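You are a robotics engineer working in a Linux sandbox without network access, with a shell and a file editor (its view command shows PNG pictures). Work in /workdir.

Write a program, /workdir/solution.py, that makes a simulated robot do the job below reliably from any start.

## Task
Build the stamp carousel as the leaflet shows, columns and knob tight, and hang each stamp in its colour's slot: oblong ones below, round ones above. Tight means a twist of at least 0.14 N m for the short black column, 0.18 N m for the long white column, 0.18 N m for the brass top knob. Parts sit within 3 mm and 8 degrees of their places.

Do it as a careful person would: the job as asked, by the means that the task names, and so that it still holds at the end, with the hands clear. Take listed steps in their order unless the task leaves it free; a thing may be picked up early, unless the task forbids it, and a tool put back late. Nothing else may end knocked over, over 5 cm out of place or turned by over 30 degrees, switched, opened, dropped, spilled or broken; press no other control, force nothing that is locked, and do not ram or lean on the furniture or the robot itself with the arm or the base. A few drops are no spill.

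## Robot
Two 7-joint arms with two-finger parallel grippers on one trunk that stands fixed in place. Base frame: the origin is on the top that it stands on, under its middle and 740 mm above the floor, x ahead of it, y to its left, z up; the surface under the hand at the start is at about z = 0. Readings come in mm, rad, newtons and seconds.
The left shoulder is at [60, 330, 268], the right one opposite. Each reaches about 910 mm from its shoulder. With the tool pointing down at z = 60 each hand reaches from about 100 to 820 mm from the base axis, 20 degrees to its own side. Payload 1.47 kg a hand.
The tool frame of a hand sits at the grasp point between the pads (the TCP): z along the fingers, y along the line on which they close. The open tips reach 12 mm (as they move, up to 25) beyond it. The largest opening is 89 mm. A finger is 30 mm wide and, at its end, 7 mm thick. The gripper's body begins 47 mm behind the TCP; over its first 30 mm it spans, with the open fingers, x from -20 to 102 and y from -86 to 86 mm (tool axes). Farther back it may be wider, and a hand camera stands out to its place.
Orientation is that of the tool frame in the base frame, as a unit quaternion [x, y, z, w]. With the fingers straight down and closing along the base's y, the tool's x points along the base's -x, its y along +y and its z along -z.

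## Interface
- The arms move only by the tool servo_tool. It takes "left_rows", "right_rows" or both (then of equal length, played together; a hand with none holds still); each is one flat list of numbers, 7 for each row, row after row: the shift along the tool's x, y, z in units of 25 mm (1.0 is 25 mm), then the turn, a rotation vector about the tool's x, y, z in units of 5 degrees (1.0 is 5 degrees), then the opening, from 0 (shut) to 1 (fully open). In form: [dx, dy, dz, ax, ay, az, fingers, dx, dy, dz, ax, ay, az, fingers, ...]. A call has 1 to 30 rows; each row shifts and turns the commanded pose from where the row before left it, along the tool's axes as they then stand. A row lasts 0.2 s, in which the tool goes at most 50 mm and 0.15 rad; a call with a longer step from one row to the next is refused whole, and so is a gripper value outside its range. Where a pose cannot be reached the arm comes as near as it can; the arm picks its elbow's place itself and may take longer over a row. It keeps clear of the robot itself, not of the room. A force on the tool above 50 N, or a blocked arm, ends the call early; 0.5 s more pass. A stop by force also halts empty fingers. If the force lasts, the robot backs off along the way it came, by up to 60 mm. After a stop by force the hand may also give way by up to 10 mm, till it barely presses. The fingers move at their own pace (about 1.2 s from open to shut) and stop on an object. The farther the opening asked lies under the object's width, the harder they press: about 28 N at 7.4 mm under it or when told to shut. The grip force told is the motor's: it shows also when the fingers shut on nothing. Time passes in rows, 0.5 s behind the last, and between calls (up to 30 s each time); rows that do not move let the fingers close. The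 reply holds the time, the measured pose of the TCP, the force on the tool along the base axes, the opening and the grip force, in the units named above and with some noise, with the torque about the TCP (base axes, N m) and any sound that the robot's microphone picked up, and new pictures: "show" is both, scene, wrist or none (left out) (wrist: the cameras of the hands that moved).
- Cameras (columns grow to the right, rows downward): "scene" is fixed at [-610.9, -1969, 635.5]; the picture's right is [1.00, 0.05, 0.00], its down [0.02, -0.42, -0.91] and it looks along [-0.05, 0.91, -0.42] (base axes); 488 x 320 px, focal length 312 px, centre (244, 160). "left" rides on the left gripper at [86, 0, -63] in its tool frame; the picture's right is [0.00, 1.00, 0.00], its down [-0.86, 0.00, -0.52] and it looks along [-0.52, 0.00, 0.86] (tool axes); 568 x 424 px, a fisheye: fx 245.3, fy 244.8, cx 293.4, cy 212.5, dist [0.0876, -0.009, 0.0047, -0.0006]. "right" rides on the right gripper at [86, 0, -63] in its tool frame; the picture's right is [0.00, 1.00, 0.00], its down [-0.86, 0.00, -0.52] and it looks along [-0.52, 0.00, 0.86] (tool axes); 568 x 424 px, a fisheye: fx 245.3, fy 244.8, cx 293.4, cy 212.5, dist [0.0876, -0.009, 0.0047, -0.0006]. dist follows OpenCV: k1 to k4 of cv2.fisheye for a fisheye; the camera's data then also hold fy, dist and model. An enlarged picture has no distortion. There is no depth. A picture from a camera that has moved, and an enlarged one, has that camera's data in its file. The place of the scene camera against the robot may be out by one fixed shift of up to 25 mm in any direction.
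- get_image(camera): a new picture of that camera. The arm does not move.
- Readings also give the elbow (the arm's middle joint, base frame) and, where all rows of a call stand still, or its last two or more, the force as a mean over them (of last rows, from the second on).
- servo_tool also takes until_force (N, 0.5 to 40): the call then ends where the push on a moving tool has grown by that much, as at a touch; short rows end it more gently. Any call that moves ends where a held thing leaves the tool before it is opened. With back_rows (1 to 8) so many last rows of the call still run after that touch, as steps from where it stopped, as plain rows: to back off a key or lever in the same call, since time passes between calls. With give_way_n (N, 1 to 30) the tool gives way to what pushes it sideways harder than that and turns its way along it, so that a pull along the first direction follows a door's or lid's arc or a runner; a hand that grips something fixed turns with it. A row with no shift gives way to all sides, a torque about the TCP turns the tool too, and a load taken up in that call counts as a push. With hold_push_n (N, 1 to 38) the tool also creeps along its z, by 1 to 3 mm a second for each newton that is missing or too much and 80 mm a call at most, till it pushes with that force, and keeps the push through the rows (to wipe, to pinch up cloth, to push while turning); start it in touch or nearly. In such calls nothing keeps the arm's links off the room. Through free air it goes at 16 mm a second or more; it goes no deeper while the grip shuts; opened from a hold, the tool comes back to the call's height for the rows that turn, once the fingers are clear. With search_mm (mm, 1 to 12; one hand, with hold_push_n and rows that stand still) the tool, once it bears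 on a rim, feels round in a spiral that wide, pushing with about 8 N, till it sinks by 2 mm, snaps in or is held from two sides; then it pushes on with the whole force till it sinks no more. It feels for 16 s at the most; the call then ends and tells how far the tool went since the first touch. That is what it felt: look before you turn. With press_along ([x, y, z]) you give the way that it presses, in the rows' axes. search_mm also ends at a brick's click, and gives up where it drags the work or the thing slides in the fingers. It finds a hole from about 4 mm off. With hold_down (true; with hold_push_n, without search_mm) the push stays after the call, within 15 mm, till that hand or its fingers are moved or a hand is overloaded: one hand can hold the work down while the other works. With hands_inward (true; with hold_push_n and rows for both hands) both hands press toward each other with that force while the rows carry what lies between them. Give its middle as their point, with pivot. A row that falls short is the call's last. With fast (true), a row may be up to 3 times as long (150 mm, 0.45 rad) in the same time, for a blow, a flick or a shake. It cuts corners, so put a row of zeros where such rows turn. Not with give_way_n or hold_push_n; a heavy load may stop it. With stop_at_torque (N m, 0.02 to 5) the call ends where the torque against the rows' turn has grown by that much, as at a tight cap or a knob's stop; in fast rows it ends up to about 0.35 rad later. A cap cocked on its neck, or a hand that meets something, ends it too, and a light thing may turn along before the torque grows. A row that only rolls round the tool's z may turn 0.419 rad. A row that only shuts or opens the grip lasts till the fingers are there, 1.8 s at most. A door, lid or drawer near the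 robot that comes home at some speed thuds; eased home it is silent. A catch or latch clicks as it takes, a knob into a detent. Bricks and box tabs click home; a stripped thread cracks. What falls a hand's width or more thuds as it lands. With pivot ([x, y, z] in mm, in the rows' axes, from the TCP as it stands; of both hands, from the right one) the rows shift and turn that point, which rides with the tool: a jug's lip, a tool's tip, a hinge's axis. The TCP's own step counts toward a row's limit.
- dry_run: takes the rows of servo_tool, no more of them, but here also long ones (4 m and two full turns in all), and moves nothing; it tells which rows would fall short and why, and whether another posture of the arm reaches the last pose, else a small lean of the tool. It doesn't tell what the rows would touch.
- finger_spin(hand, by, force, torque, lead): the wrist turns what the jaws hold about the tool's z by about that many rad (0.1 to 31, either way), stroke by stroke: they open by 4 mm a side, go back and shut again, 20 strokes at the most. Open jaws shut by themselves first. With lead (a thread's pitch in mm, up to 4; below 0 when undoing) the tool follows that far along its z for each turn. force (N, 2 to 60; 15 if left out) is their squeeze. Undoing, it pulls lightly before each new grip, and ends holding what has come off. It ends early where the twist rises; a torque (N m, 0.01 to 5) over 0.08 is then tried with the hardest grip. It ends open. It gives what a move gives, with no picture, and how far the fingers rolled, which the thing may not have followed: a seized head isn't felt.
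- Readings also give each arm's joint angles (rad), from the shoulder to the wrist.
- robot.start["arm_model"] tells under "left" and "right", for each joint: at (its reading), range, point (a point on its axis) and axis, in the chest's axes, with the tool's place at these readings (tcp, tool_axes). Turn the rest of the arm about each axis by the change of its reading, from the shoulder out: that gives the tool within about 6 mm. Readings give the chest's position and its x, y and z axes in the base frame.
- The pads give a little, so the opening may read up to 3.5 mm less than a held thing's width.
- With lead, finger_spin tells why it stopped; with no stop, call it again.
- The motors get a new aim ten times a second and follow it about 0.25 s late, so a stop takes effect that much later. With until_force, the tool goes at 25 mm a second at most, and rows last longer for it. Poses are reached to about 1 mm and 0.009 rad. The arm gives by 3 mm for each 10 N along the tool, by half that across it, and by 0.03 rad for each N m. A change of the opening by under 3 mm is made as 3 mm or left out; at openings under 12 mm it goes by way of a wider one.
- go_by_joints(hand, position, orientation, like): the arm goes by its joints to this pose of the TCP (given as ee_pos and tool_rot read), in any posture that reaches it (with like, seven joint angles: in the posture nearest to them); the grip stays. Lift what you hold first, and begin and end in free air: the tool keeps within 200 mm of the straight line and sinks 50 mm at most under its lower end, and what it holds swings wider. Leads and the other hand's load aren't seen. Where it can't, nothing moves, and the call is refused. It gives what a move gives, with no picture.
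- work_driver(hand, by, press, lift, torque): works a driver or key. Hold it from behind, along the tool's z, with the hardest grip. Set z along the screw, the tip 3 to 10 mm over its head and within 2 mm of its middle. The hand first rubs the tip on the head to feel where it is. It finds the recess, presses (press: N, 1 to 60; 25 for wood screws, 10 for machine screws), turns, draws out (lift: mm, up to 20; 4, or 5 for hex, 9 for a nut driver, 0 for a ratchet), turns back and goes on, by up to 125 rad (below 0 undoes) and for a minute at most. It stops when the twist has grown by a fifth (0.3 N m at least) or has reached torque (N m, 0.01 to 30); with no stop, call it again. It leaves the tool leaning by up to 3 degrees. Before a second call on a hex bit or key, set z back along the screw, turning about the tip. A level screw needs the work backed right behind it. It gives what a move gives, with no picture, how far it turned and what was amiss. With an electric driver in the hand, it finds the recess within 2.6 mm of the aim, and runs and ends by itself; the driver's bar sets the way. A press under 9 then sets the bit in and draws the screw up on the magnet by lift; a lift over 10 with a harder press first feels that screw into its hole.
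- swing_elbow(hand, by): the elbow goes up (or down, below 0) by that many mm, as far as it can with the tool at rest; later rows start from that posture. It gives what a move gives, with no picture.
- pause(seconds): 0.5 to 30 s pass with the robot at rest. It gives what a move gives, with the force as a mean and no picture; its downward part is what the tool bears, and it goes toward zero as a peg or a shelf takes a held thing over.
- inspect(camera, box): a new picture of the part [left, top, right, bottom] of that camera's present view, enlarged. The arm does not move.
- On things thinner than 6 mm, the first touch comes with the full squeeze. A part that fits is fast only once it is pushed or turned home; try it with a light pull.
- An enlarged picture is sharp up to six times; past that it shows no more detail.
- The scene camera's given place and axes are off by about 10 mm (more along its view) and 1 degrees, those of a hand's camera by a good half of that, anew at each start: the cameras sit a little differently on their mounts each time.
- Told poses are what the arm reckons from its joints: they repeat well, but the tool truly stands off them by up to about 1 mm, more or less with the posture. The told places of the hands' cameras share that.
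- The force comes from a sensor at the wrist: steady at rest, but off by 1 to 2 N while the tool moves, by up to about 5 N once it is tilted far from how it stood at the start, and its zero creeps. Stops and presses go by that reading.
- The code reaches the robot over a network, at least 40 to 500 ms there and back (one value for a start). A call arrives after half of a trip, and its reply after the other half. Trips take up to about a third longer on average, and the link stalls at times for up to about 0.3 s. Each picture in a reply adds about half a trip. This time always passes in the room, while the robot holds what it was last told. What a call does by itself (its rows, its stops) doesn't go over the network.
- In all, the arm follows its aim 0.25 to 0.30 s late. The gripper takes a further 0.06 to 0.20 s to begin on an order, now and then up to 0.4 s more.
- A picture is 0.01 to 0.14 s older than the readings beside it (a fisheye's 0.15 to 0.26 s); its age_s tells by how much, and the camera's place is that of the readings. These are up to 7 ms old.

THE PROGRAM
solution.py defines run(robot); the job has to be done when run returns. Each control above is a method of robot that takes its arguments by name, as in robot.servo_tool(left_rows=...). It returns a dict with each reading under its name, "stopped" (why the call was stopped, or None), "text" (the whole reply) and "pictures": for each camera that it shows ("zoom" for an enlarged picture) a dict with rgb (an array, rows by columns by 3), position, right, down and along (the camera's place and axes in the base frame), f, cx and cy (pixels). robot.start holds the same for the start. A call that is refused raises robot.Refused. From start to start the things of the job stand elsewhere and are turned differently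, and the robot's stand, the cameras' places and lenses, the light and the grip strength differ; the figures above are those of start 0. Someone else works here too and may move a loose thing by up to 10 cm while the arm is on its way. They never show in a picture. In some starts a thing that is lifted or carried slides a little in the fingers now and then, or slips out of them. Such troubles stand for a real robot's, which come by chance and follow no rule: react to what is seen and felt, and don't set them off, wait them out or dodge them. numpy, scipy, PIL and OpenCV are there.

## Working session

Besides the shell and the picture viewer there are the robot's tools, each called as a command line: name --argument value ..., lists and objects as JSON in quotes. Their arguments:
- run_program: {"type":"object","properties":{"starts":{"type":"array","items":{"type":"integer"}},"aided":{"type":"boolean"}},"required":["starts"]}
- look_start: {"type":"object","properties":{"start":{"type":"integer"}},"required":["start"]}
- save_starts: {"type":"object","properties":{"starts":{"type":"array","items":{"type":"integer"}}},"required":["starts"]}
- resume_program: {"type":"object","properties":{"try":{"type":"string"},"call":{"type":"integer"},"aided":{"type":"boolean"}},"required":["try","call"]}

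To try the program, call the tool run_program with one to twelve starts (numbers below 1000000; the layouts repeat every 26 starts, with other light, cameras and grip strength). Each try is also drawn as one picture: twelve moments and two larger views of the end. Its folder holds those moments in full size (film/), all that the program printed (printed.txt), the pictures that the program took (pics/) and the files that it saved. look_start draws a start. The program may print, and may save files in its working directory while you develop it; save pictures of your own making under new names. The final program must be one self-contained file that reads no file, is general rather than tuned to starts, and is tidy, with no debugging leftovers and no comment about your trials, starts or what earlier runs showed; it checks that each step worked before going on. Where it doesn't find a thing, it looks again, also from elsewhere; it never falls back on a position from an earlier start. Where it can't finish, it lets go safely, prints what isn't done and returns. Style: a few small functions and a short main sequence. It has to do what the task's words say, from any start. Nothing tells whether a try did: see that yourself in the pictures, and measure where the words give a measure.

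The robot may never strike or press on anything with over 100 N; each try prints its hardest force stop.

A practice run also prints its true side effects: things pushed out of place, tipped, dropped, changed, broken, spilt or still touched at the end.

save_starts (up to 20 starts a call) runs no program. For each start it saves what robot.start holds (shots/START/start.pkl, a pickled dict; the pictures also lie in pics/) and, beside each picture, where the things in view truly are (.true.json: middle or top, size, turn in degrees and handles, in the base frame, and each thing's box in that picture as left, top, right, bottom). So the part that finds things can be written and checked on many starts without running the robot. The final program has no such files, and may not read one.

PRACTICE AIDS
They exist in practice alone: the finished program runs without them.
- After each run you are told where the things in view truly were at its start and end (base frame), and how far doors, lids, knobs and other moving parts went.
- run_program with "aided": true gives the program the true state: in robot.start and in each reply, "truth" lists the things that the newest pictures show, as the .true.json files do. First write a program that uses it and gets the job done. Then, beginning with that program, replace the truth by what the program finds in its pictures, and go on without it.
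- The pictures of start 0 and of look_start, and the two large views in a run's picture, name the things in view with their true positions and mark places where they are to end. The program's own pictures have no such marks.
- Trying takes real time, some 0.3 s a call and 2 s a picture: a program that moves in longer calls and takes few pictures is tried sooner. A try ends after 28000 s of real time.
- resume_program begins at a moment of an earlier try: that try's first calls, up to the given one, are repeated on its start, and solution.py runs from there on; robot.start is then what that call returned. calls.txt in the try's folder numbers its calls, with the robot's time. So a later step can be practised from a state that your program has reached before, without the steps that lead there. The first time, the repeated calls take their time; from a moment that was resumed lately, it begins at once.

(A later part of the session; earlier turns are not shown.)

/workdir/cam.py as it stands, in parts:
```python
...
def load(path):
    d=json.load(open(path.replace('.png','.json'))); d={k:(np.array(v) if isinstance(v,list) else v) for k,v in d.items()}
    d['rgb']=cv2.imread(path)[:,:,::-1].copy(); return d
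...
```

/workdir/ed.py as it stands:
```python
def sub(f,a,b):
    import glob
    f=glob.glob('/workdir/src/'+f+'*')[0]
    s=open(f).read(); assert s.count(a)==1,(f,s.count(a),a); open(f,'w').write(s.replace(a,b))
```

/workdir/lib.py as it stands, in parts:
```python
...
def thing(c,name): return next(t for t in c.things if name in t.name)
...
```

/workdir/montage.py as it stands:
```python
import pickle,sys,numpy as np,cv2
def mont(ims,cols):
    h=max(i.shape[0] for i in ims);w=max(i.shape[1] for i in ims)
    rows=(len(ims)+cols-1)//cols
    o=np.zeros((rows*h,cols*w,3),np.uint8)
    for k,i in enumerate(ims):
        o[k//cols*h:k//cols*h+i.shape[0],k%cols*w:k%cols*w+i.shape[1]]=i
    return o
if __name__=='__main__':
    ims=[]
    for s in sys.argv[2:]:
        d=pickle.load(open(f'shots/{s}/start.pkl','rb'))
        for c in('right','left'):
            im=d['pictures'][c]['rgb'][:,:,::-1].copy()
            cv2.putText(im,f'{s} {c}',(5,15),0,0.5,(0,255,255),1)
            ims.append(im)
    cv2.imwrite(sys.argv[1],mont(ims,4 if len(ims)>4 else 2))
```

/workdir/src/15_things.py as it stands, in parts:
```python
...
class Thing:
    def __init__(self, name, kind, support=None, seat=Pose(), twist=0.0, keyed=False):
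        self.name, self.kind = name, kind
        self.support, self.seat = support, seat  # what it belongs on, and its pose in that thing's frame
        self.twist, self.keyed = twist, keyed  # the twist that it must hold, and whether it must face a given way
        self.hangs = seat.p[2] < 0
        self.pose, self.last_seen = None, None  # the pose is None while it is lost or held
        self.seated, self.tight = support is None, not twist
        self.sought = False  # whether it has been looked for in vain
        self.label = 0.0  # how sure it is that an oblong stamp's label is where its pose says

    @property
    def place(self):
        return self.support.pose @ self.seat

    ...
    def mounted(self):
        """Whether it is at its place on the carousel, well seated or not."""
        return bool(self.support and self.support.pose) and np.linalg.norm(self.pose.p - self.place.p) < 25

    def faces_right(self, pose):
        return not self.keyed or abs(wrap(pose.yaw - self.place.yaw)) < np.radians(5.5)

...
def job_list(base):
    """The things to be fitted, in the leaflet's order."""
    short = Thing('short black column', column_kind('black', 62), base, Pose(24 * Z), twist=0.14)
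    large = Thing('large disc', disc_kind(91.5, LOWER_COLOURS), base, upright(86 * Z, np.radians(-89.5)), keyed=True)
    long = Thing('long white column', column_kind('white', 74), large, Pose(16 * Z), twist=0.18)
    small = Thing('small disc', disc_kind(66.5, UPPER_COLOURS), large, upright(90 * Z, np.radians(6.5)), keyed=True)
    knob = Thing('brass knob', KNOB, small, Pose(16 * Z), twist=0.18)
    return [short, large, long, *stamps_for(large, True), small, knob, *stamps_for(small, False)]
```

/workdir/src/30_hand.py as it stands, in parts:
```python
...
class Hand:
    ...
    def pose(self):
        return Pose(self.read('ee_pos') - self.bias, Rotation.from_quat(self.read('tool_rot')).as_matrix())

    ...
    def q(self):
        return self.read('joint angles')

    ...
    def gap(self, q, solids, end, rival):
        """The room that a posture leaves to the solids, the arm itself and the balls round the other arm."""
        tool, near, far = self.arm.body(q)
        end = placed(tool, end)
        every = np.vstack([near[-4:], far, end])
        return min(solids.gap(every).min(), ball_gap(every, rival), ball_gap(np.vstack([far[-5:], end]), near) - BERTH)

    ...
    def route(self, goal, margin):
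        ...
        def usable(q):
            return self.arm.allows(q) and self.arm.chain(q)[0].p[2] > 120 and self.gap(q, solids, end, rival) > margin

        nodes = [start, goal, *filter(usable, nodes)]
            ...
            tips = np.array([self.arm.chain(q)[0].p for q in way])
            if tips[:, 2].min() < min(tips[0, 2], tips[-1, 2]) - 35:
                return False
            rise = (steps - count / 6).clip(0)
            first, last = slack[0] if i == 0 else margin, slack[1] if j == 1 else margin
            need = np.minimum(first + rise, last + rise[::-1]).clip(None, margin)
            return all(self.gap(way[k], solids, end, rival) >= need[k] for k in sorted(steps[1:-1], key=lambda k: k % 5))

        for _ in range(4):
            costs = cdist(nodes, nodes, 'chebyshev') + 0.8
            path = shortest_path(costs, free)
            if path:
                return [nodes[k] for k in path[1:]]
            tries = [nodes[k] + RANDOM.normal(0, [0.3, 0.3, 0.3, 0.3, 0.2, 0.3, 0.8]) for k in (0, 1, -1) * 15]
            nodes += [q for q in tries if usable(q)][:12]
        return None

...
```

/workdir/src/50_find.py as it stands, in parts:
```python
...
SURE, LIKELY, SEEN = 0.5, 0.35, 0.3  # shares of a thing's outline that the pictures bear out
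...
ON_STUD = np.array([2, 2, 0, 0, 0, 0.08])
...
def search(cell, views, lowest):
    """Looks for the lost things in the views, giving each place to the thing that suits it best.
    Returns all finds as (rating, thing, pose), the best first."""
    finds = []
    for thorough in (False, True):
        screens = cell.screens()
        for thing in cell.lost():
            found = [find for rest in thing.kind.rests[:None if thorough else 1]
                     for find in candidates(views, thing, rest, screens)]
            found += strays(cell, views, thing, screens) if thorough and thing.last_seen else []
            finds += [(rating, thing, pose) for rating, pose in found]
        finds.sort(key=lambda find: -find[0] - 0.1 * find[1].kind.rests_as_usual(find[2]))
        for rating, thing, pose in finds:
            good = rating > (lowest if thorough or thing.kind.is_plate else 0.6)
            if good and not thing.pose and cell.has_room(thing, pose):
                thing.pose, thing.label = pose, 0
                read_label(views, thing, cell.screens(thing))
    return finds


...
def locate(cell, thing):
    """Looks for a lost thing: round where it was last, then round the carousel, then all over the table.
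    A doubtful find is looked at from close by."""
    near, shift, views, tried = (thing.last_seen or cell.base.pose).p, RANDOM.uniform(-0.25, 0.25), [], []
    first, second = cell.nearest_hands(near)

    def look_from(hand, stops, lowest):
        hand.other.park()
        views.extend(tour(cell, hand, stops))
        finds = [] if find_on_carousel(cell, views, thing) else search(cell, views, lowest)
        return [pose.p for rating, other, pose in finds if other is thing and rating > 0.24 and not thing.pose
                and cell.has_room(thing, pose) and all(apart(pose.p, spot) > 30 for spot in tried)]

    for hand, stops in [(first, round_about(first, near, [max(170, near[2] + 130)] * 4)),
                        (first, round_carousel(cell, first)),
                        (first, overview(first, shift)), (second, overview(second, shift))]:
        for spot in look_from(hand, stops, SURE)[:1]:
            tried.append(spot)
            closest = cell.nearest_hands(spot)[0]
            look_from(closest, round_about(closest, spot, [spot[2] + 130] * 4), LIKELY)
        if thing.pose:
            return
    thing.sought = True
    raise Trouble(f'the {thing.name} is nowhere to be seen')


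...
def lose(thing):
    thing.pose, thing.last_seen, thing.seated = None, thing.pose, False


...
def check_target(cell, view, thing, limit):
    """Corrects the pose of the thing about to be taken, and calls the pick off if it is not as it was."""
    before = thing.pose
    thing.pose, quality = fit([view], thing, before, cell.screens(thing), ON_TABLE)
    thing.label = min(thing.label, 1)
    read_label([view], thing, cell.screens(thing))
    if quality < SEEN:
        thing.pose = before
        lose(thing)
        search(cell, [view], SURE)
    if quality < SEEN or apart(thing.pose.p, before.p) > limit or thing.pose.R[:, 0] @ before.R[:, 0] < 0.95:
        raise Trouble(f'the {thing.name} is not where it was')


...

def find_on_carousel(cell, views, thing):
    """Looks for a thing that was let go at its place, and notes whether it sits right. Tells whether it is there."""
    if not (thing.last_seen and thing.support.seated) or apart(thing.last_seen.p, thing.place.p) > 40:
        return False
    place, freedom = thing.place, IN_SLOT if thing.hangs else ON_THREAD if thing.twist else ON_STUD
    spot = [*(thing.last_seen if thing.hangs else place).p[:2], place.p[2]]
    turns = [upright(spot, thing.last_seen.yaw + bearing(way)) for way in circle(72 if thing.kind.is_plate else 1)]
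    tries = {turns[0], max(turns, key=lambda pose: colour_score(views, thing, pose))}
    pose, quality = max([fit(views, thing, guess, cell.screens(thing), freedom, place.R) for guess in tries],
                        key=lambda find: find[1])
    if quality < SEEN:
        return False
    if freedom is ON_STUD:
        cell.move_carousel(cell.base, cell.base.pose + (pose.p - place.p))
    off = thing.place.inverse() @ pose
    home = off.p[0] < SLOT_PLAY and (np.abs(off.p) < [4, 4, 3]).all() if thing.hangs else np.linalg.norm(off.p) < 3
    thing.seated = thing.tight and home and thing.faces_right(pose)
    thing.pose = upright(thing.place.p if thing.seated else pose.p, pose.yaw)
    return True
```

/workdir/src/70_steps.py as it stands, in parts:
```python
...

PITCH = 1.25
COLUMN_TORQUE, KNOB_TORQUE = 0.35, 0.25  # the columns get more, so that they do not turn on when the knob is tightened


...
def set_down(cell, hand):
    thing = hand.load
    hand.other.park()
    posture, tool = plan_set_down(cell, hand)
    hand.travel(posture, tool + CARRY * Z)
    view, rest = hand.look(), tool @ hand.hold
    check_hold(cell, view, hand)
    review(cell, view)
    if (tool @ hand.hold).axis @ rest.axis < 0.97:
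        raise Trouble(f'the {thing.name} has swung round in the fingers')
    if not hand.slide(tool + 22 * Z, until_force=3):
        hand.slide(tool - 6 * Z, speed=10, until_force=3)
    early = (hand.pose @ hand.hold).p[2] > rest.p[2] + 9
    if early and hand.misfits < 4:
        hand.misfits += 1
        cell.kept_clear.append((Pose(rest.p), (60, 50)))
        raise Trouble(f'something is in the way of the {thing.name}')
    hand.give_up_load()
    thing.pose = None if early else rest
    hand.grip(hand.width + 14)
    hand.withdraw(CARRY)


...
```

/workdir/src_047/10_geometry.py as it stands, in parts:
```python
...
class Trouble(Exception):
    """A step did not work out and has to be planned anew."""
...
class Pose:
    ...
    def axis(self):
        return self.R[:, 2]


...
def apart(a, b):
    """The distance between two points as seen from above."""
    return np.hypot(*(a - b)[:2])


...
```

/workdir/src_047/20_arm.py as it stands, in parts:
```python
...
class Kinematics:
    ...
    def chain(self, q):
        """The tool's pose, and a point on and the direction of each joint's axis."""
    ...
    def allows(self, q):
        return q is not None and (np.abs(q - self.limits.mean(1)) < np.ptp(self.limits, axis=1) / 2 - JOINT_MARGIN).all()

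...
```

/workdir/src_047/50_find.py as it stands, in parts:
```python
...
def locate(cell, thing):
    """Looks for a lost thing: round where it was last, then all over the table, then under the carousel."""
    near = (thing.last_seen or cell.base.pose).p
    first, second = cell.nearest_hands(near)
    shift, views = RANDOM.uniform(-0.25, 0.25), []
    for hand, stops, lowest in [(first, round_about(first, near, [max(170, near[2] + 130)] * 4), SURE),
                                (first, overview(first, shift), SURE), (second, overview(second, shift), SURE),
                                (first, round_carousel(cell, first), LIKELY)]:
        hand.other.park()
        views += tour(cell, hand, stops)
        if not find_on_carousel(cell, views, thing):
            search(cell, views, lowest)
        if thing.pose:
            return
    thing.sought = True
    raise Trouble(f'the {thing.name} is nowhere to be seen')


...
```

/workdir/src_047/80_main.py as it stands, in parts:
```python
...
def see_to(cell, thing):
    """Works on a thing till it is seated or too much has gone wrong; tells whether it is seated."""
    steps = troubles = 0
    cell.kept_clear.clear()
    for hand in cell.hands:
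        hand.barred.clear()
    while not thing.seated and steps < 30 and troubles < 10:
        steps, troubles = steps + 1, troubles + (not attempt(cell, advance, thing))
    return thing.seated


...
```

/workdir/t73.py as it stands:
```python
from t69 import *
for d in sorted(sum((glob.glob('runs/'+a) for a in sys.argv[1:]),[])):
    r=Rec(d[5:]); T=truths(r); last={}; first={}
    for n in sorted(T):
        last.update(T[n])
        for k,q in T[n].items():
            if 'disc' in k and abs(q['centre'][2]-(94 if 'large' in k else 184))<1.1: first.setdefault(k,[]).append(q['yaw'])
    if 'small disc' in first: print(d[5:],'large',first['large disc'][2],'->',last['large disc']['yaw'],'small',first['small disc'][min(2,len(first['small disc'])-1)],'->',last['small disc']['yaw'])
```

View /workdir/v/a.png

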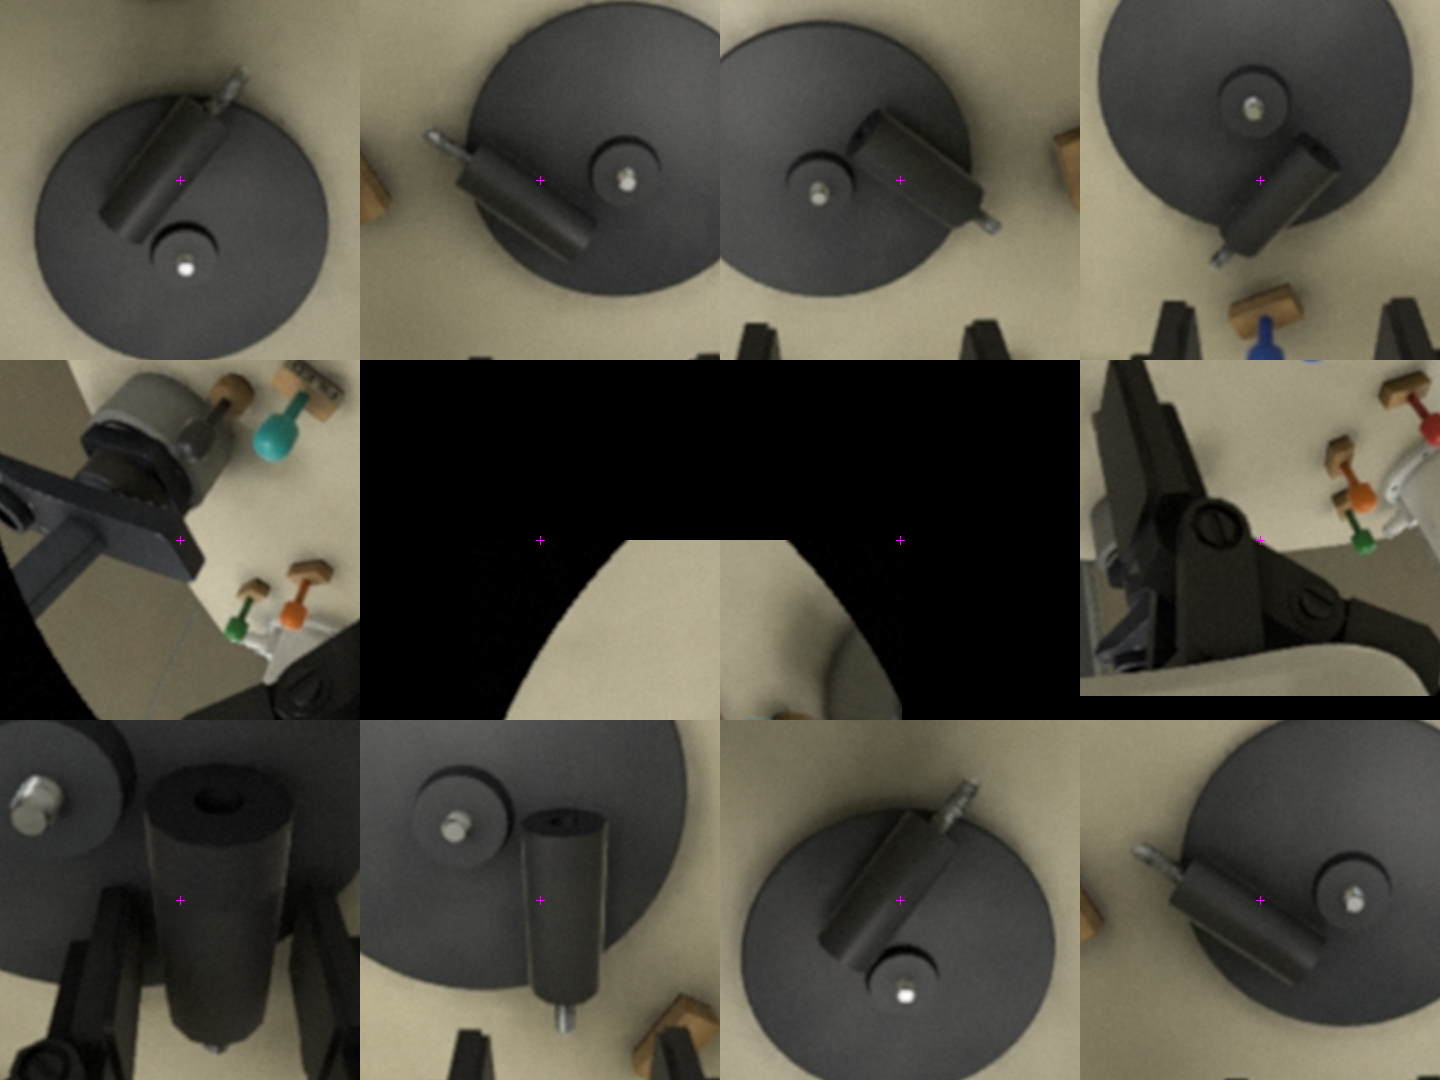

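```bash
cd /workdir && cat bx.py devlog.py drop.py lg.sh st.sh t76.py t80.py mk.sh; ls
```

```text
import sys,glob,pickle,json
# usage: bx.py [stop=NAME] [run=RUN call=N] [multi=RUN:N,RUN:N] [exp=FILE] [final=1]
o=dict(a.split('=') for a in sys.argv[1:])
src=''.join(open(f).read() for f in sorted(glob.glob('src/*.py')))
if 'final' in o: open('solution.py','w').write(src); sys.exit()
if 'run' in o: o['multi']=o['run']+':'+o['call']
S={}
for item in o['multi'].split(',') if 'multi' in o else ():
    run,n=item.split(':'); d=sorted(glob.glob('runs/'+run))[-1]; state=pickle.load(open(d+'/states.pkl','rb'))[int(n)]
    rec=[r[2] for r in pickle.load(open(d+'/rec.pkl','rb')) if not isinstance(r[2],str)]
    start=json.loads(json.dumps({k:rec[0][k] for k in('arm_model','chest position')},default=lambda a:a.tolist()))
    r=next(r for r in rec[int(n)::-1] if 'left_ee_pos' in r); S[(r['t'],*map(float,r['left_ee_pos']),*map(float,r['right_ee_pos']))]=state,start
open('solution.py','w').write(src+open('devlog.py').read()+f'STOP={o.get("stop")!r}\nSTATES={S!r}\nOPT={o!r}\n'+open('body.py').read()+(open(o['exp']).read() if 'exp' in o else ''))


# ======== development only
import time as _time, pickle as _pickle, sys as _sys, json as _json, traceback as _tb
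np.set_printoptions(precision=1, suppress=True, linewidth=200)
class Logged:
    def __init__(s, robot, n0=0):
        s.r=robot; s.start=robot.start; s.Refused=robot.Refused; s.n=n0; s.f=open('log.txt','w'); s.t0=_time.time(); s.npic=0
        s.rec=[('start',{},{a:b for a,b in robot.start.items() if a!='pictures'})]
    def note(s,*a):
        print('#',*a,file=s.f,flush=True)
    def __getattr__(s,name):
        def f(**k):
            hands=[h for h in('left','right') if h+'_rows' in k or k.get('hand')==h or k.get('camera')==h]
            arg={a:b for a,b in k.items() if a not in('left_rows','right_rows','hand','orientation','camera','like')}
            if 'position' in arg: arg['position']=[round(v,1) for v in arg['position']]
            for h in hands:
                if h+'_rows' in k:
                    r=np.array(k[h+'_rows']).reshape(-1,7); arg['n']=len(r); arg['d']=(r[:,:3].sum(0)*25).round(1).tolist(); arg['o']=round(float(r[-1,6])*88.8)
                    if np.abs(r[:,3:6].sum(0)).max()>.1: arg['w']=(r[:,3:6].sum(0)*5).round(0).tolist()
            try: r=getattr(s.r,name)(**k)
            except s.Refused as e:
                print('REFUSED',name,hands,arg,np.round(k.get('like',[]),2).tolist(),e,file=s.f,flush=True); s.rec.append((name,k,str(e))); raise
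            s.n+=1
            s.rec.append((name,k,{a:b for a,b in r.items() if a!='pictures'}|{'pictures':{c:{a:b for a,b in p.items() if a!='rgb'} for c,p in (r.get('pictures') or {}).items()}}))
            extra=[l.replace('the commanded pose now lies on the row\'s line, as far along as the tool got','').replace('the force on the tool changed by as much as was asked','TOUCH') for l in r['text'].split('\n') if not l.startswith(('left_','right_','t:','chest','head','taken')) and 'joints allow' not in l]
            line=f"{s.n} {r.get('t','')} {name} {''.join(h[0].upper() for h in hands)} {arg if arg else ''}"
            if r.get('pictures'): s.npic+=1; line+=f' pic{s.npic}'
            elif 'left_ee_pos' in r and name!='pause':
                for h in hands or ('left','right'):
                    line+=f" p{r[h+'_ee_pos']} F{r[h+'_contact_force']} T{r[h+'_ft_torque']} w{r[h+'_grip_width']}"
                    if name=='go_by_joints': line+=' dq%.2f'%np.abs(np.array(k['like'])-r[h+'_joint angles']).max()
                    if name in('go_by_joints','finger_spin'): line+=f" j{np.round(r[h+'_joint angles'],2).tolist()}"
            if name!='pause': print(line.replace("'",'').replace(', ',','),*extra,file=s.f,flush=True)
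            return r
        return f
    def close(s):
        _pickle.dump(s.rec,open('rec.pkl','wb')); s.note('real time %.0f'%(_time.time()-s.t0))

# ======== experiment: let things go on the way to their seats
_seat=seat; _dropped={}; _rng=np.random.default_rng(int(_time.time()))
def seat(cell,hand,posture,above):
    t=hand.load
    if _dropped.get(t.name,0)>=int(OPT.get('times',1)) or not any(w in t.name for w in OPT['drop'].split(',')): return _seat(cell,hand,posture,above)
    _dropped[t.name]=_dropped.get(t.name,0)+1
    hand.other.park(); hand.travel(posture,above); way=way_in(t); tool=above-way[0]; u=_rng.random()
    if t.hangs: shift=way[0] if u<.4 else way[1]+(way[0]-way[1])*_rng.random() if u<.6 else way[1]*[1-.5*(u-.6)/.4,1-.5*(u-.6)/.4,1]
    else: shift=way[0]*(1 if u<.6 else .6)+_rng.normal(0,1.5 if u>.3 else 15,3)*[1,1,0]
    hand.slide(tool+shift); ROBOT.note('DROP',t.name,shift)
    hand.grip(hand.width+6); hand.grip(0)
_search2=search
def _truth(name):
    for n,a,r in ROBOT.rec[::-1]:
        t=isinstance(r,dict) and r.get('truth'); t=t['things'] if isinstance(t,dict) else t or []
        for q in t:
            if q['name'].replace('slotted ','')==name: return q
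_locate=locate
def locate(cell,thing):
    try: _locate(cell,thing)
    except Trouble:
        if not thing.hangs: raise
        thing.pose=Pose([2000,0,0]); thing.seated=True
    finally:
        q=_truth(thing.name)
        if q: _b.print('TRUTH',thing.name,'r=%.0f z=%.0f tilt %.0f'%(apart(np.array(q['centre'],float),cell.base.pose.p),q['centre'][2],q['tilt']),'found' if thing.pose and thing.pose.p[0]<1000 else 'NOT')
def check_all(cell): pass
# lg.sh RUN from to : compact call log
awk -v a=$2 -v b=$3 '{ if ($1 ~ /^[0-9]+$/) n=$1; if (n>=a && n<=b) print }' runs/$1/log.txt | grep -v "get_image\|STATE" | sed "s, hardest press.*so far: [0-9]*,," | sed 's/{position: [^}]*}//; s/servo_tool //; s/go_by_joints/go/; s/until_force/uf/; s/stopped in row \([0-9]*\) ([a-z]* hand): TOUCH.*/TOUCH\1/; s/: /:/g; s/press_along[^]]*]//; s/,d:\[0.0,0.0,0.0\]//' | if [ -z "$T" ]; then sed 's/ T\[[^]]*\]//'; else cat; fi | cut -c1-${W:-170}
# st.sh RUN : state number before the first take of each thing
awk '/# STATE/{n=$3} /# == take/{k=$4" "$5; if(!(k in s)){s[k]=1; printf "%s:%s  ", k, n}} END{print ""}' runs/$1/log.txt
# t76.py RUN[:n] ... : strays() on the views of each locate
from lib import *
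from t69 import truths
import sys,re
def locates(run):
    L=open(Rec(run).dir+'/log.txt').read().split('\n'); S=states(run); st=None
    for i,l in enumerate(L):
        if l.startswith('# STATE'): st=int(l.split()[2])
        if l.startswith('# == locate'):
            nxt=next((int(x.split()[2]) for x in L[i:] if x.startswith('# STATE')),10**6); yield st,nxt,l[12:]
ims=[]
for a in sys.argv[1:]:
  run,*want=a.split(':'); r=Rec(run); T=truths(r); S=states(run)
  for st,nxt,name in locates(run):
    if want and str(st) not in want: continue
    c=r.cell(); load_state(c,S[st]); t=thing(c,name); vs=[r.view(c,k) for k in range(len(r.shots)) if st<r.shots[k][4]<=nxt]
    tr=next((T[k][name] for k in sorted(T) if st<k<=nxt and name in T[k]),None)
    print(run,st,name,len(vs),'views','truth',tr and (tr['centre'],tr['tilt'],round(apart(np.array(tr['centre']),c.base.pose.p))))
    if not want: continue
    for sel in ([vs[:4],vs] if len(vs)>4 else [vs]):
        t0=time.process_time(); F=sorted(strays(c,sel,t,c.screens()),key=lambda f:-f[0])
        print('   %.0fs'%(time.process_time()-t0),*['%.2f %s %.0f |'%(q,(p@(t.kind.height/2*Z)).round(),np.degrees(np.arccos(p.axis[2].clip(-1,1)))) for q,p in F[:4]])
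    if F:
        p=F[0][1]; m=np.array(tr['centre'],float) if tr else p@(t.kind.height/2*Z)
        for v in (sorted(vs,key=lambda v:np.linalg.norm(v.eye-m)-1000*v.shows(m[None],c.screens())[0])*4)[:4]: ims.append(crop(v,[(t,p)],m,60,3))
if ims: cv2.imwrite('v/a.png',np.vstack([np.hstack(ims[k:k+4]) for k in range(0,len(ims),4)]))
# t80.py RUN from to x y z [x y z]: views of points
from lib import *
import sys
r=Rec(sys.argv[1]); a,b=map(int,sys.argv[2:4]); S=states(sys.argv[1]); c=r.cell(); load_state(c,S[max(k for k in S if isinstance(k,int) and k<=a)])
vs=[r.view(c,k) for k in range(len(r.shots)) if a<r.shots[k][4]<=b]; ims=[]; H=int(os.environ.get('H',90))
for m in np.array(sys.argv[4:],float).reshape(-1,3):
    for v in (sorted(vs,key=lambda v:np.linalg.norm(v.eye-m)-1000*v.shows(m[None],c.screens())[0])*4)[:4]:
        im=crop(v,[],m,H,180//H).copy(); cv2.drawMarker(im,(180,180),(255,0,255),0,8); ims.append(im)
cv2.imwrite('v/a.png',np.vstack([np.hstack(ims[k:k+4]) for k in range(0,len(ims),4)]))
(python3 t12.py 0 1 2 3 4 6 7 8 9 10 11 12 13 14 > v/m1.txt &  python3 t12.py 5 15 16 17 18 19 20 21 22 23 24 25 > v/m2.txt; wait); cut -c1-${1:-170} v/m1.txt v/m2.txt
ba.py
body.py
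bx.py
bx.sh
cam.py
devlog.py
drop.py
e1.py
e2.py
e3.py
e4.py
e_arm.py
ed.py
exp_base.py
found
kin.py
lg.sh
lib.py
lib0.py
lib1.py
m2.py
meas.py
mk.sh
mkfound.py
mock.py
montage.py
p1.py
pics
room0.py
runs
shots
show.py
solution.py
src
src_047
st.sh
start0
t1.py
t10.py
t11.py
t12.py
t13.py
t14.py
t15.py
t16.py
t17.py
t18.py
t19.py
t2.py
t20.py
t21.py
t22.py
t23.py
t24.py
t25.py
t26.py
t27.py
t28.py
t29.py
t3.py
t30.py
t31.py
t32.py
t33.py
t34.py
t35.py
t36.py
t37.py
t38.py
t39.py
t3b.py
t4.py
t40.py
t41.py
t42.py
t43.py
t44.py
t45.py
t46.py
t47.py
t48.py
t49.py
t5.py
t50.py
t51.py
t52.py
t53.py
t54.py
t55.py
t56.py
t57.py
t58.py
t59.py
t6.py
t60.py
t61.py
t62.py
t63.py
t64.py
t65.py
t66.py
t67.py
t68.py
t69.py
t7.py
t70.py
t71.py
t72.py
t73.py
t74.py
t75.py
t76.py
t77.py
t78.py
t79.py
t8.py
t80.py
t9.py
t_kin.py
topview.py
v
vis0.py
```

```bash
cd /workdir && cat body.py | head -80; cat ed.py; sh lg.sh 047_start89 700 730
```

```text
import builtins as _b
_states={}
def _P(p): return None if p is None else (p.p.tolist(),p.R.tolist())
def _U(p): return None if p is None else Pose(p[0],np.array(p[1]))
def dump(c):
    return dict(middle=c.middle.tolist(),leaflet=None if c.leaflet is None else c.leaflet.tolist(),shaken=c.shaken,wound=float(c.wound),
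      things=[(_P(t.pose),_P(t.last_seen),bool(t.seated),bool(t.tight),float(t.label)) for t in c.things],
      hands=[(h.bias.tolist(),h.mount.tolist(),h.table_colour.tolist(),_P(h.aim),float(h.opening),h.load and c.things.index(h.load),_P(h.hold),h.rest.tolist()) for h in c.hands])
def undump(c,s):
    c.middle=np.array(s['middle']); c.leaflet=np.array(s.get('leaflet') or c.middle+[219,-20,0]); c.shaken=s["shaken"]; c.wound=s.get("wound",0)
    for t,(a,b,d,e,f) in zip(c.things,s['things']): t.pose,t.last_seen,t.seated,t.tight,t.label=_U(a),_U(b),d,e,f
    for h,(a,b,tc,d,e,f,g,i) in zip(c.hands,s['hands']):
        h.bias,h.mount,h.table_colour,h.aim,h.opening,h.load,h.hold,h.rest=np.array(a),np.array(b),np.float32(tc),_U(d),e,f and c.things[f],_U(g),np.array(i)
def _hook(robot):
    G=globals(); note=robot.note; quiet=[0]
    def step(name,text):
        f=G[name]
        def g(*a):
            note('==',name,text(*a)); return f(*a)
        G[name]=g
    step('take',lambda c,p:f'{p.thing.name} {p.hand.name} at {p.thing.pose.p} open {p.opening} hold axis {p.hold.axis.round(2).tolist()} d {np.degrees(p.hold.inverse().yaw):.0f}')
    for n in('hand_over','set_down','seat'): step(n,lambda c,h,*a:f'{h.load.name} {h.name}')
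    step('locate',lambda c,t:t.name); step('find_label',lambda c,t:t.name); step('check_seat',lambda c,h,t:t.name)
    step('push_home',lambda c,h,*a:f'{a[-1].name} {h.name}')
    for n in('find_carousel','check_all','leave','back_off'): step(n,lambda c:'')
    for n in('candidates','base_in'):
        def hush(*a,f=G[n]):
            quiet[0]+=1
            try: return f(*a)
            finally: quiet[0]-=1
        G[n]=hush
    f0=fit
    def fit_(views,thing,pose,screens,freedom,axes=np.eye(3),*a,**k):
        p,q=f0(views,thing,pose,screens,freedom,axes,*a,**k)
        if not quiet[0]:
            m=thing.kind.main.middle
            note(f'fit {_sys._getframe(1).f_code.co_name} {thing.name} q{q:.2f} d{(p@m-pose@m)@axes} w{np.degrees(rotvec(p.R@pose.R.T)@axes)} at{p.p}')
            _states[robot.n,len(_states)]=('fit',_sys._getframe(1).f_code.co_name,thing.name,_P(pose),_P(p),q,robot.npic,dump(views[0].hand.cell))
        return p,q
    G['fit']=fit_
    h0=check_hold
    def check_hold_(cell,view,hand):
        a=hand.hold; d=dump(cell); quiet[0]+=1
        try: h0(cell,view,hand)
        finally: quiet[0]-=1
        b=hand.hold; t=hand.load; m=t.kind.main.middle; q=f0([view],t,hand.pose@b,cell.screens(t),IN_HAND,hand.pose.R,(1.5,))[1]
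        note(f'fit check_hold {t.name} q{q:.2f} d{b@m-a@m} w{np.degrees(rotvec(b.R@a.R.T))} at{(hand.pose@b).p}')
        _states[robot.n,len(_states)]=('fit','check_hold',t.name,_P(hand.pose@a),_P(hand.pose@b),q,robot.npic,d)
    G['check_hold']=check_hold_
    s0=search
    def search_(cell,views,lowest):
        lost=cell.lost(); finds=s0(cell,views,lowest); len(lost)>5 and note('leaflet',cell.leaflet is not None and cell.leaflet-cell.middle)
        for t in lost: note('search',t.name,'LOST' if not t.pose else f'{t.pose.p} ax{t.pose.axis} yaw {np.degrees(t.pose.yaw):.0f} lab {t.label:.1f}',' '.join('%.2f%s'%(r,'*' if t.pose and apart(p.p,t.pose.p)<1e-6 else '') for r,th,p in sorted(finds,key=lambda f:-f[0]) if th is t))
        return finds
    G['search']=search_
    a0=advance
    def advance_(cell,thing):
        _states[robot.n]=dump(cell); note('STATE',robot.n); t0=_time.process_time()
        if thing.name==STOP: raise SystemExit
        a0(cell,thing)
    G['advance']=advance_
    def print_(*a,**k):
        if k: return _b.print(*a,**k)
        _b.print(f'[{robot.n}]',*a); note('!!',*a); quiet.append(str(a))
        if sum('nowhere' in x for x in quiet[1:])>2: raise SystemExit
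    G['print']=print_
_run=run
def run(robot):
    r=robot.start; STATE=None
    if STATES:
        STATE,START=STATES[min(STATES,key=lambda k:np.abs(np.r_[r.get('t',0),r['left_ee_pos'],r['right_ee_pos']]-k).sum())]
        robot.start=dict(START,**robot.start)
    globals()['ROBOT']=robot=Logged(robot)
    _hook(robot)
    if STATE: globals()['survey']=lambda cell:undump(cell,STATE)
    try: _run(robot)
    except SystemExit: pass
    except Exception as e: robot.note(_tb.format_exc()); _b.print('CRASH',repr(e)[:200])
    finally: robot.close(); _pickle.dump(_states,open('states.pkl','wb'))
def sub(f,a,b):
    import glob
    f=glob.glob('/workdir/src/'+f+'*')[0]
    s=open(f).read(); assert s.count(a)==1,(f,s.count(a),a); open(f,'w').write(s.replace(a,b))
700 1502.7 R {uf:2.5,n:4,d:[-0.0,-0.0,6.0],o:0} p[309.7,187.8,206.3] F[0.0,-0.5,0.5] w22.1 TOUCH4
701 1503.7 R {n:1,o:31} p[309.7,187.7,206.1] F[0.0,-0.4,-0.5] w30.9
# == check_seat green round stamp
704 1506.0 R {n:2,d:[0.0,-0.0,-51.0],o:31} p[309.4,187.4,256.6] F[0.2,-0.3,-0.8] w30.9
# fit find_on_carousel green round stamp q0.87 d[-0.6  0.1 -0.3] w[0. 0. 0.] at[308.3 186.3 135.7]
# == take yellow round stamp left at [ 199.3 -266.2    0. ] open 34 hold axis [0.0, 0.0, -1.0] d -77
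705 1510.0 go R  p[304.8,-253.6,356.3] F[0.0,-0.4,-0.4] w30.9 dq0.01 j[0.29,-0.74,0.01,2.3,0.0,1.59,-0.01]
706 1511.4 L {n:1,o:34} p[198.2,544.7,355.8] F[-0.2,-0.3,0.3] w33.7
# !! Trying again:there is no free way for the left arm.
# == back_off 
# == take yellow round stamp left at [ 199.3 -266.2    0. ] open 34 hold axis [0.0, 0.0, -1.0] d -107
707 1523.1 L {n:1,o:34} p[198.2,544.7,355.8] F[-0.1,-0.2,0.4] w33.7
# !! Trying again:there is no free way for the left arm.
# == back_off 
# == take yellow round stamp left at [ 199.3 -266.2    0. ] open 34 hold axis [0.0, 0.0, -1.0] d -47
708 1532.1 L {n:1,o:34} p[198.2,544.7,355.8] F[-0.1,-0.3,0.5] w33.7
709 1540.2 go L  p[219.7,300.4,412.3] F[0.1,-0.1,0.3] w33.7 dq0.01 j[0.29,-1.09,-0.01,2.29,-0.06,1.82,0.08]
710 1544.1 go L  p[90.8,274.4,427.5] F[-0.3,-0.6,1.3] w33.7 dq3.65 j[-2.08,-1.31,0.03,2.12,-0.02,2.58,2.85]
711 1546.0 go L  p[108.8,446.7,457.2] F[0.3,-0.7,1.2] w33.7 dq0.01 j[-1.14,-0.82,-0.1,1.98,0.08,2.2,2.2]
712 1548.7 go L  p[371.8,428.7,407.5] F[0.2,-0.8,1.3] w33.7 dq0.01 j[-0.19,-0.33,-0.22,1.84,0.17,1.8,1.58]
713 1551.3 go L  p[489.8,78.9,281.0] F[0.3,-0.7,1.1] w33.7 dq0.05 j[0.72,0.16,-0.31,1.69,0.25,1.42,0.95]
714 1553.3 go L  p[199.7,-264.8,109.8] F[-0.2,-0.3,0.6] w33.7 dq0.05 j[1.69,0.64,-0.45,1.55,0.32,1.02,0.33]
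# fit check_target yellow round stamp q0.90 d[0.5 1.5 0. ] w[0. 0. 0.] at[ 199.8 -264.7    0. ]
717 1556.1 L {n:1,d:[-0.7,-1.4,0.0],o:34} p[199.7,-264.8,110.0] F[-0.1,-0.4,0.8] w33.7
718 1558.4 L {uf:3,n:2,d:[-0.0,-0.0,41.0],o:34} p[199.8,-264.6,69.0] F[-0.1,-0.7,0.8] w33.7
# fit check_target yellow round stamp q0.72 d[ 0.2 -0.3  0. ] w[0. 0. 0.] at[ 200. -265.    0.]
721 1561.0 L {n:1,o:0} p[199.6,-264.8,69.0] F[0.0,-0.7,1.0] w22.1
722 1562.4 L {n:4,d:[0.0,0.0,-85.0],o:0} p[199.4,-264.6,154.0] F[-0.2,-0.8,0.4] w22.1
# == seat yellow round stamp left
# !! Trying again:there is no free way for the left arm.
# == back_off 
723 1565.1 L {n:2,d:[0.0,0.0,-40.0],o:0} p[199.6,-264.8,194.3] F[0.1,-0.8,0.8] w22.1
# == seat yellow round stamp left
# !! Trying again:there is no free way for the left arm.
# == back_off 
724 1567.9 L {n:2,d:[0.0,0.0,-40.0],o:0} p[199.8,-264.7,233.8] F[-0.4,-0.5,0.6] w22.1
# == seat yellow round stamp left
# !! Trying again:there is no free way for the left arm.
# == back_off 
725 1570.6 L {n:2,d:[0.0,0.0,-40.0],o:0} p[199.9,-265.0,273.8] F[0.0,-0.6,0.7] w22.1
# == seat yellow round stamp left
726 1573.7 go L  p[137.8,-178.9,132.1] F[-0.1,-0.8,0.3] w22.1 dq0.02 j[1.64,0.44,-0.31,1.73,0.26,1.24,1.1]
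727 1575.9 go L  p[226.4,135.6,355.9] F[-0.3,-0.6,0.7] w22.1 dq0.03 j[0.83,-0.75,0.02,2.3,0.02,1.59,0.64]
728 1578.0 go L  p[264.4,247.9,249.3] F[0.0,-0.6,0.7] w22.1 dq0.03 j[-0.34,-1.1,0.49,2.67,0.43,1.52,0.95]
# fit check_hold yellow round stamp q0.77 d[0.  0.1 0. ] w[-0. -0. -0.] at[264.7 248.  180.8]
# fit check_carousel small disc q0.62 d[0.3 0.  0. ] w[0.  0.  0.4] at[267.4 160.4 176. ]
```

```bash
cd /workdir && cat lib.py | head -60; cat > t81.py <<'E'
from lib import *
import glob
for d in sorted(glob.glob('runs/04[3-9]*')+glob.glob('runs/05*')):
    try: rec=pickle.load(open(d+'/rec.pkl','rb'))
    except Exception: continue
    n=0;prev=rec[0][2];tot=0
    for name,k,r in rec[1:]:
        if isinstance(r,str): continue
        n+=1
        if name=='go_by_joints':
            h=k['hand']; q=np.array(r[h+'_joint angles']); tot+=1
            if np.abs(q-k['like']).max()>0.25: print(d[5:],n,h,'from',np.round(prev[h+'_joint angles'],2).tolist(),'like',np.round(k['like'],2).tolist(),'got',q.round(2).tolist(),np.round(k['position']).tolist(),r['stopped'])
        if 'left_ee_pos' in r: prev=r
E
python3 t81.py
```

```text
import glob,pickle,json,time,os
exec(''.join(open(f).read() for f in sorted(glob.glob('/workdir/src/*.py'))))
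np.set_printoptions(precision=1, suppress=True, linewidth=200)
from montage import mont
class Dummy:
    class Refused(Exception): pass
    def __init__(s,start): s.start=start
def shot(n): return Cell(Dummy(pickle.load(open(f'/workdir/shots/{n}/start.pkl','rb'))))
def draw(view,things,scale=2):
    im=cv2.resize(view.rgb[:,:,::-1],None,fx=scale,fy=scale,interpolation=cv2.INTER_CUBIC)
    for t,pose in things:
        for part in t.kind.parts+t.kind.marks+t.kind.notches+t.kind.labels:
            _,px,_=view.outline(pose@part.corners)
            for u in px[view.framed(px)]: cv2.circle(im,tuple(np.rint((u+.5)*scale-.5).astype(int).tolist()),1,(255,0,255),-1)
    return im
PAL=dict(table=(150,140,110),steel=None,wood=(140,80,30),red=(255,0,0),orange=(255,140,0),yellow=(255,255,0),green=(0,170,0),teal=(0,220,220),blue=(0,0,255),purple=(170,0,220),grey=(120,150,190),white=(255,255,255),black=(0,0,0))
def labelmap(view):
    im=np.full(view.rgb.shape,90,np.uint8)
    for k,c in PAL.items():
        if c: im[view.bits&BITS[k]>0]=c[::-1]
    im[(view.bits&BITS['white']>0)&(view.bits&BITS['grey']>0)]=(240,210,190)
    return im
def explain(h,q):
    tool,near,far=h.arm.body(q); end=placed(tool,h.end_balls()); every=np.vstack([near[-4:],far,end]); g=h.cell.solids().gap(every)
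    it=h.cell.fixed(); k=int(np.argmin([Solids([i]).gap(every).min() for i in it]))
    return dict(q=q.round(2).tolist(),p=tool.p.round().tolist(),solid=round(g.min()),which=(k,int(g.argmin())),self1=round(ball_gap(end,near)),self2=round(ball_gap(far[-5:],near)+30),rival=round(ball_gap(every,h.other.berth())))
_route=Hand.route
def route_dbg(s,goal,m):
    r=_route(s,goal,m)
    if not r and m<18: os.environ.get('V') and print('ROUTE FAIL',s.name,explain(s,s.q),explain(s,goal),sep='\n  ')
    return r
Hand.route=route_dbg
class Rec:
    def __init__(s,run):
        s.dir=sorted(glob.glob(f'/workdir/runs/{run}'))[-1]; s.rec=pickle.load(open(s.dir+'/rec.pkl','rb'))
        s.files=sorted([f for f in glob.glob(s.dir+'/pics/*.png') if '/000_' not in f],key=lambda f:int(os.path.basename(f).split('_')[0]))
        s.files=s.files[len(s.files)-sum(len(r['pictures']) for _,_,r in s.rec[1:] if not isinstance(r,str)):]
        s.start=s.rec[0][2]; s.shots=[]; reply=s.start; k=0; n=0
        for name,args,r in s.rec[1:]:
            if isinstance(r,str): continue
            n+=1
            if 'left_ee_pos' in r: reply=r
            for cam,p in r['pictures'].items():
                s.shots.append((cam,reply,p,s.files[k],n)); k+=1
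        s.last=reply
    def cell(s): return Cell(Dummy(s.start))
    def view(s,c,k):
        cam,reply,p,f,n=s.shots[k]; c.reply=reply
        v=View(c.hands[cam=='right'],dict(p,rgb=cv2.imread(f)[:,:,::-1].copy())); v.k=k; return v
def truth(n):
    out={}
    for h in('left','right'):
        for t in json.load(open(f'/workdir/shots/{n%26}/pics/000_{h}.true.json'))['things']: out[t['name'].replace('slotted ','')]=t
    return out
def report(c,n,finds=None):
    T=truth(n); o=[]
    for t in c.things[1:]:
        s=f'{t.name:20s}'
        if t.pose is None: s+=' LOST'
        else:
046_start80 175 left from [0.62, 0.08, 0.03, 2.17, -0.0, 0.89, 0.01] like [1.13, -0.02, 0.0, 2.29, 0.0, 0.87, -0.0] got [0.84, -0.02, 0.29, 2.29, 0.0, 0.87, -0.0] [243.0, -63.0, 154.0] None
046_start86 324 right from [-0.36, -0.18, -0.03, 2.5, -0.33, 0.68, -2.02] like [0.16, -0.05, -0.02, 1.82, -0.06, 1.4, -0.71] got [-0.13, -0.05, 0.26, 1.82, -0.05, 1.39, -0.72] [517.0, -279.0, 322.0] None
047_start88 764 right from [0.83, -0.03, 0.16, 2.0, 0.0, 1.18, 2.58] like [-0.03, 0.02, 0.0, 2.38, 0.0, 0.73, -0.0] got [0.28, 0.03, -0.32, 2.38, 0.02, 0.74, -0.0] [482.0, -343.0, 110.0] None
047_start89 710 left from [0.29, -1.09, -0.01, 2.29, -0.06, 1.82, 0.08] like [1.57, -1.42, -0.01, 2.27, -0.11, 2.05, 0.16] got [-2.08, -1.31, 0.03, 2.12, -0.02, 2.58, 2.85] [90.0, 275.0, 428.0] None
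047_start91 347 right from [-0.4, -0.3, 0.23, 2.04, 0.12, 1.38, 1.45] like [0.77, 0.06, 0.0, 2.18, -0.0, 0.9, -0.05] got [0.52, 0.06, 0.26, 2.18, -0.02, 0.9, -0.03] [392.0, -8.0, 160.0] None
047_start91 489 left from [0.54, -0.21, 0.02, 1.92, 0.0, 1.43, -0.14] like [1.02, 0.05, 0.0, 1.9, -0.0, 1.19, -0.27] got [0.75, 0.05, 0.27, 1.9, -0.01, 1.19, -0.26] [318.0, -87.0, 257.0] None
048_start87 599 left from [2.28, -1.09, -0.95, 2.94, -0.88, 1.22, -1.02] like [0.76, 0.03, 0.0, 2.21, 1.11, 0.61, 1.48] got [1.02, 0.04, -0.26, 2.2, 1.11, 0.62, 1.48] [410.0, -100.0, 230.0] None
048_start87 737 left from [-0.25, -0.48, 0.01, 2.35, 0.55, 1.2, -0.11] like [0.5, -0.21, 0.0, 2.41, 1.1, 0.81, -0.24] got [0.16, -0.02, 0.08, 2.54, 1.61, 1.19, -0.93] [408.0, 38.0, 198.0] None
048_start87 773 left from [-0.24, -0.46, -0.02, 2.33, 0.52, 1.24, -0.1] like [0.47, -0.17, 0.0, 2.36, 1.07, 0.88, -0.24] got [0.47, -0.13, -0.09, 2.42, 1.29, 0.96, -0.51] [415.0, 20.0, 232.0] None
049_start93 381 right from [-0.1, -0.58, -0.01, 2.26, 0.56, 1.31, -0.03] like [0.73, -0.03, 0.0, 2.23, 1.15, 0.65, -0.13] got [0.53, 0.05, 0.03, 2.38, 1.76, 0.93, -0.82] [411.0, 66.0, 208.0] None
049_start93 443 left from [0.08, -0.38, -0.01, 2.26, 0.56, 1.12, -0.06] like [0.73, -0.02, 0.0, 2.22, 1.14, 0.65, -0.12] got [0.44, 0.02, 0.15, 2.36, 1.66, 0.86, -0.71] [410.0, -68.0, 218.0] None
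049_start93 452 left from [-0.59, -0.75, -0.01, 2.3, -0.0, 1.59, 0.0] like [0.59, -0.09, 0.0, 2.33, 1.54, 0.85, -0.52] got [0.72, 0.14, -0.29, 2.44, 1.93, 1.33, -1.02] [411.0, -58.0, 227.0] None
```

```bash
cd /workdir && cat > e.py <<'E'
from ed import sub
sub('15','''        return bool(self.support and self.support.pose) and np.linalg.norm(self.pose.p - self.place.p) < 25
''','''        return (bool(self.support and self.support.pose) and np.linalg.norm(self.pose.p - self.place.p) < 25
                and self.pose.axis[2] > 0.9)
''')
sub('15','''        self.sought = False  # whether it has been looked for in vain
''','''        self.sought = False  # whether it has been looked for in vain
        self.not_at = []  # spots at which a close look did not show it
''')
sub('15','np.radians(6.5)','np.radians(5.5)')
sub('30','''            return self.arm.allows(q) and self.arm.chain(q)[0].p[2] > 120 and self.gap(q, solids, end, rival) > margin
''','''            tip = self.arm.chain(q)[0].p if self.arm.allows(q) else np.zeros(3)
            return tip[2] > 120 and apart(tip, self.arm.shoulder) > 110 and self.gap(q, solids, end, rival) > margin
''')
sub('30','''        for _ in range(4):
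            costs = cdist''','''        for _ in range(6):
            costs = cdist''')
sub('50','''            finds += [(rating, thing, pose) for rating, pose in found]
''','''            finds += [(rating, thing, pose) for rating, pose in found
                      if sum(apart(pose.p, spot) < 20 for spot in thing.not_at) < 2]
''')
sub('50','''        finds = [] if find_on_carousel(cell, views, thing) else search(cell, views, lowest)
''','''        finds = [] if find_on_carousel(cell, views, thing, 0.45) else search(cell, views, lowest)
''')
sub('50','''    thing.sought = True
    raise Trouble(f'the {thing.name} is nowhere to be seen')
''','''    if not find_on_carousel(cell, views, thing):
        thing.sought, thing.not_at = True, []
        raise Trouble(f'the {thing.name} is nowhere to be seen')
''')
sub('50','''        thing.pose = before
        lose(thing)
''','''        thing.pose = before
        thing.not_at.append(before.p)
        lose(thing)
''')
sub('50','def find_on_carousel(cell, views, thing):','def find_on_carousel(cell, views, thing, lowest=SEEN):')
sub('50','''    if quality < SEEN:
        return False
    if freedom is ON_STUD:''','''    if quality < lowest:
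        return False
    if freedom is ON_STUD:''')
sub('70','''    if early and hand.misfits < 4:
        hand.misfits += 1
''','''    if early and hand.misfits < GIVEN_UP:
        hand.misfits = GIVEN_UP
''')
sub('70','''PITCH = 1.25
''','''PITCH = 1.25
GIVEN_UP = 9  # as a count of misfits: the load is to be let go wherever it next touches down
''')
sub('80','steps < 30 and troubles < 10','steps < 40 and troubles < 15')
E
python3 e.py && python3 bx.py && python3 t73.py 2>&1 | tail -20
```

```text
(no output)
```

```bash
cd /workdir && sh mk.sh 150
```

```text
0 OK  89 438 30s Lshbl/l11/p6 Lgrob DOWN Rgrro/l15/p6 Ryero/l36/p6
1 OK  97 500 65s Lshbl/p6 Lorob DOWN Rrero DOWN Rpuob/l27/p6 DOWN Lbrkn/l27/p6 DOWN Rgrro/l15/p6 Lblro/l15/p6 Rblro/l15/p6
2 OK  92 508 32s Rshbl/l11 DOWN Lblob DOWN Lbrkn DOWN Lblro DOWN Llowh/l11/p6 Rwhro/l27/p6 Rblro/l27/p6
3 OK  87 459 28s Lshbl/l11/p6 Lbrkn DOWN Ryero DOWN Lladi/l15/p6 Ryeob/p6
4 OK  100 503 30s Lyeob DOWN Lblro DOWN Lblob DOWN Rreob DOWN Rgrob/l36/p6 Lgrro/p6
6 OK  87 452 17s Rlowh DOWN Rreob DOWN Lpuob/p6
7 OK  83 429 18s Llowh/l11 Rblob/l27/p6 Rwhro/l15/p6 Rblro/l27/p6
8 OK  99 466 32s Lladi/l15/p6 Rlowh/l11/p6 DOWN Ryeob/l15/p6 Rblob/l27/p6 Rrero/l27/p6 Rblro/l27/p6
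9 OK  81 439 29s Lshbl/l11 Lgrro DOWN Lladi/l15/p6 Rlowh/l11/p6 Rblro/l15/p6
10 OK  94 497 43s Lteob DOWN Lgrob DOWN Lorob DOWN Rlowh DOWN Llowh/p6 Lbrkn/l15/p6 DOWN
11 OK  102 523 93s Lshbl/l11 Lorob DOWN Rblob DOWN Lyeob DOWN Lladi/l15/p6 Llowh/l11 Lblob/l36/p6 Lpuob/l27/p6 DOWN Rwhro/l27/p6 Lyero/p6
12 OK  80 434 19s Rblob DOWN Llowh/l11 Rpuob/l27/p6 Rwhro/l15/p6
13 OK  89 457 68s Rshbl/l15/p6 DOWN Rbrkn DOWN Rreob/l15/p6 Rteob/l27/p6 Rpuob/l15/p6 Rgrro/l15/p6 Rblro/l15/p6
14 OK  87 488 28s Lshbl/l11 DOWN Lgrob DOWN Ryeob DOWN Lladi/l15/p6 Rreob/l27/p6 Rblob/l27/p6 Rwhro/l27/p6
5 OK  132 619 116s Rshbl/l11 DOWN Lrero DOWN Lteob DOWN Lladi/l15/p6 Llowh/l11/p6 DOWN Rreob/l36/p6 DOWN Ryeob/l15/p6 Lteob/l36/p6 Rblob/l15/p6
15 OK  77 422 23s Ryero DOWN Lladi/l15/p6 Rpuob/l27/p6 Rwhro/l27/p6 Rblro/l27/p6
16 OK  84 450 24s Lshbl DOWN Lshbl/l11 Rblro DOWN Lladi/l15/p6 Rlowh/l11/p6 Rorob/l27/p6 Rgrob/l15/p6 Rwhro/l15/p6
17 OK  87 443 31s Lteob DOWN Lwhro DOWN Ryeob/p6 Rblob/l27/p6 Rrero/p6 Rblro/l27/p6
18 OK  91 462 24s Lshbl/l11 Lorob DOWN Lbrkn/l15/p6 DOWN Lpuob DOWN Llowh/l11 Ryero/l15/p6
19 OK  83 453 24s Rbrkn DOWN Rblob DOWN Llowh/l11 Ryeob/l15/p6 Rgrro/l27/p6
20 OK  86 448 25s Lshbl/l11 Rbrkn DOWN Rblro DOWN Llowh/l19/p6 Ryeob/l27/p6 Rgrob/l15/p6
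21 OK  92 478 39s Lshbl/l36/p6 Lblob DOWN Lladi/l15/p6 Llowh/l11 Rorob/l27/p6 Rgrob/l27/p6 DOWN Lblob/l27/p6 Rpuob/l15/p6 Lbrkn/p6
22 OK  87 451 20s Rorob DOWN Ryeob/l15/p6 Rpuob/l15/p6 Rgrro/l27/p6
23 OK  90 450 23s Rbrkn DOWN Lladi/l15/p6 Llowh/l11 Rgrob/l27/p6 Rwhro/l27/p6
24 OK  99 481 35s Rbrkn DOWN Rrero DOWN Rladi/p6 Rlowh DOWN Llowh/l11 Lblob/p6 Rblob/l15/p6 Rwhro/l15/p6
25 OK  90 458 31s Rgrob DOWN Rblro DOWN Rreob/p6 Lorob/l27/p6
```

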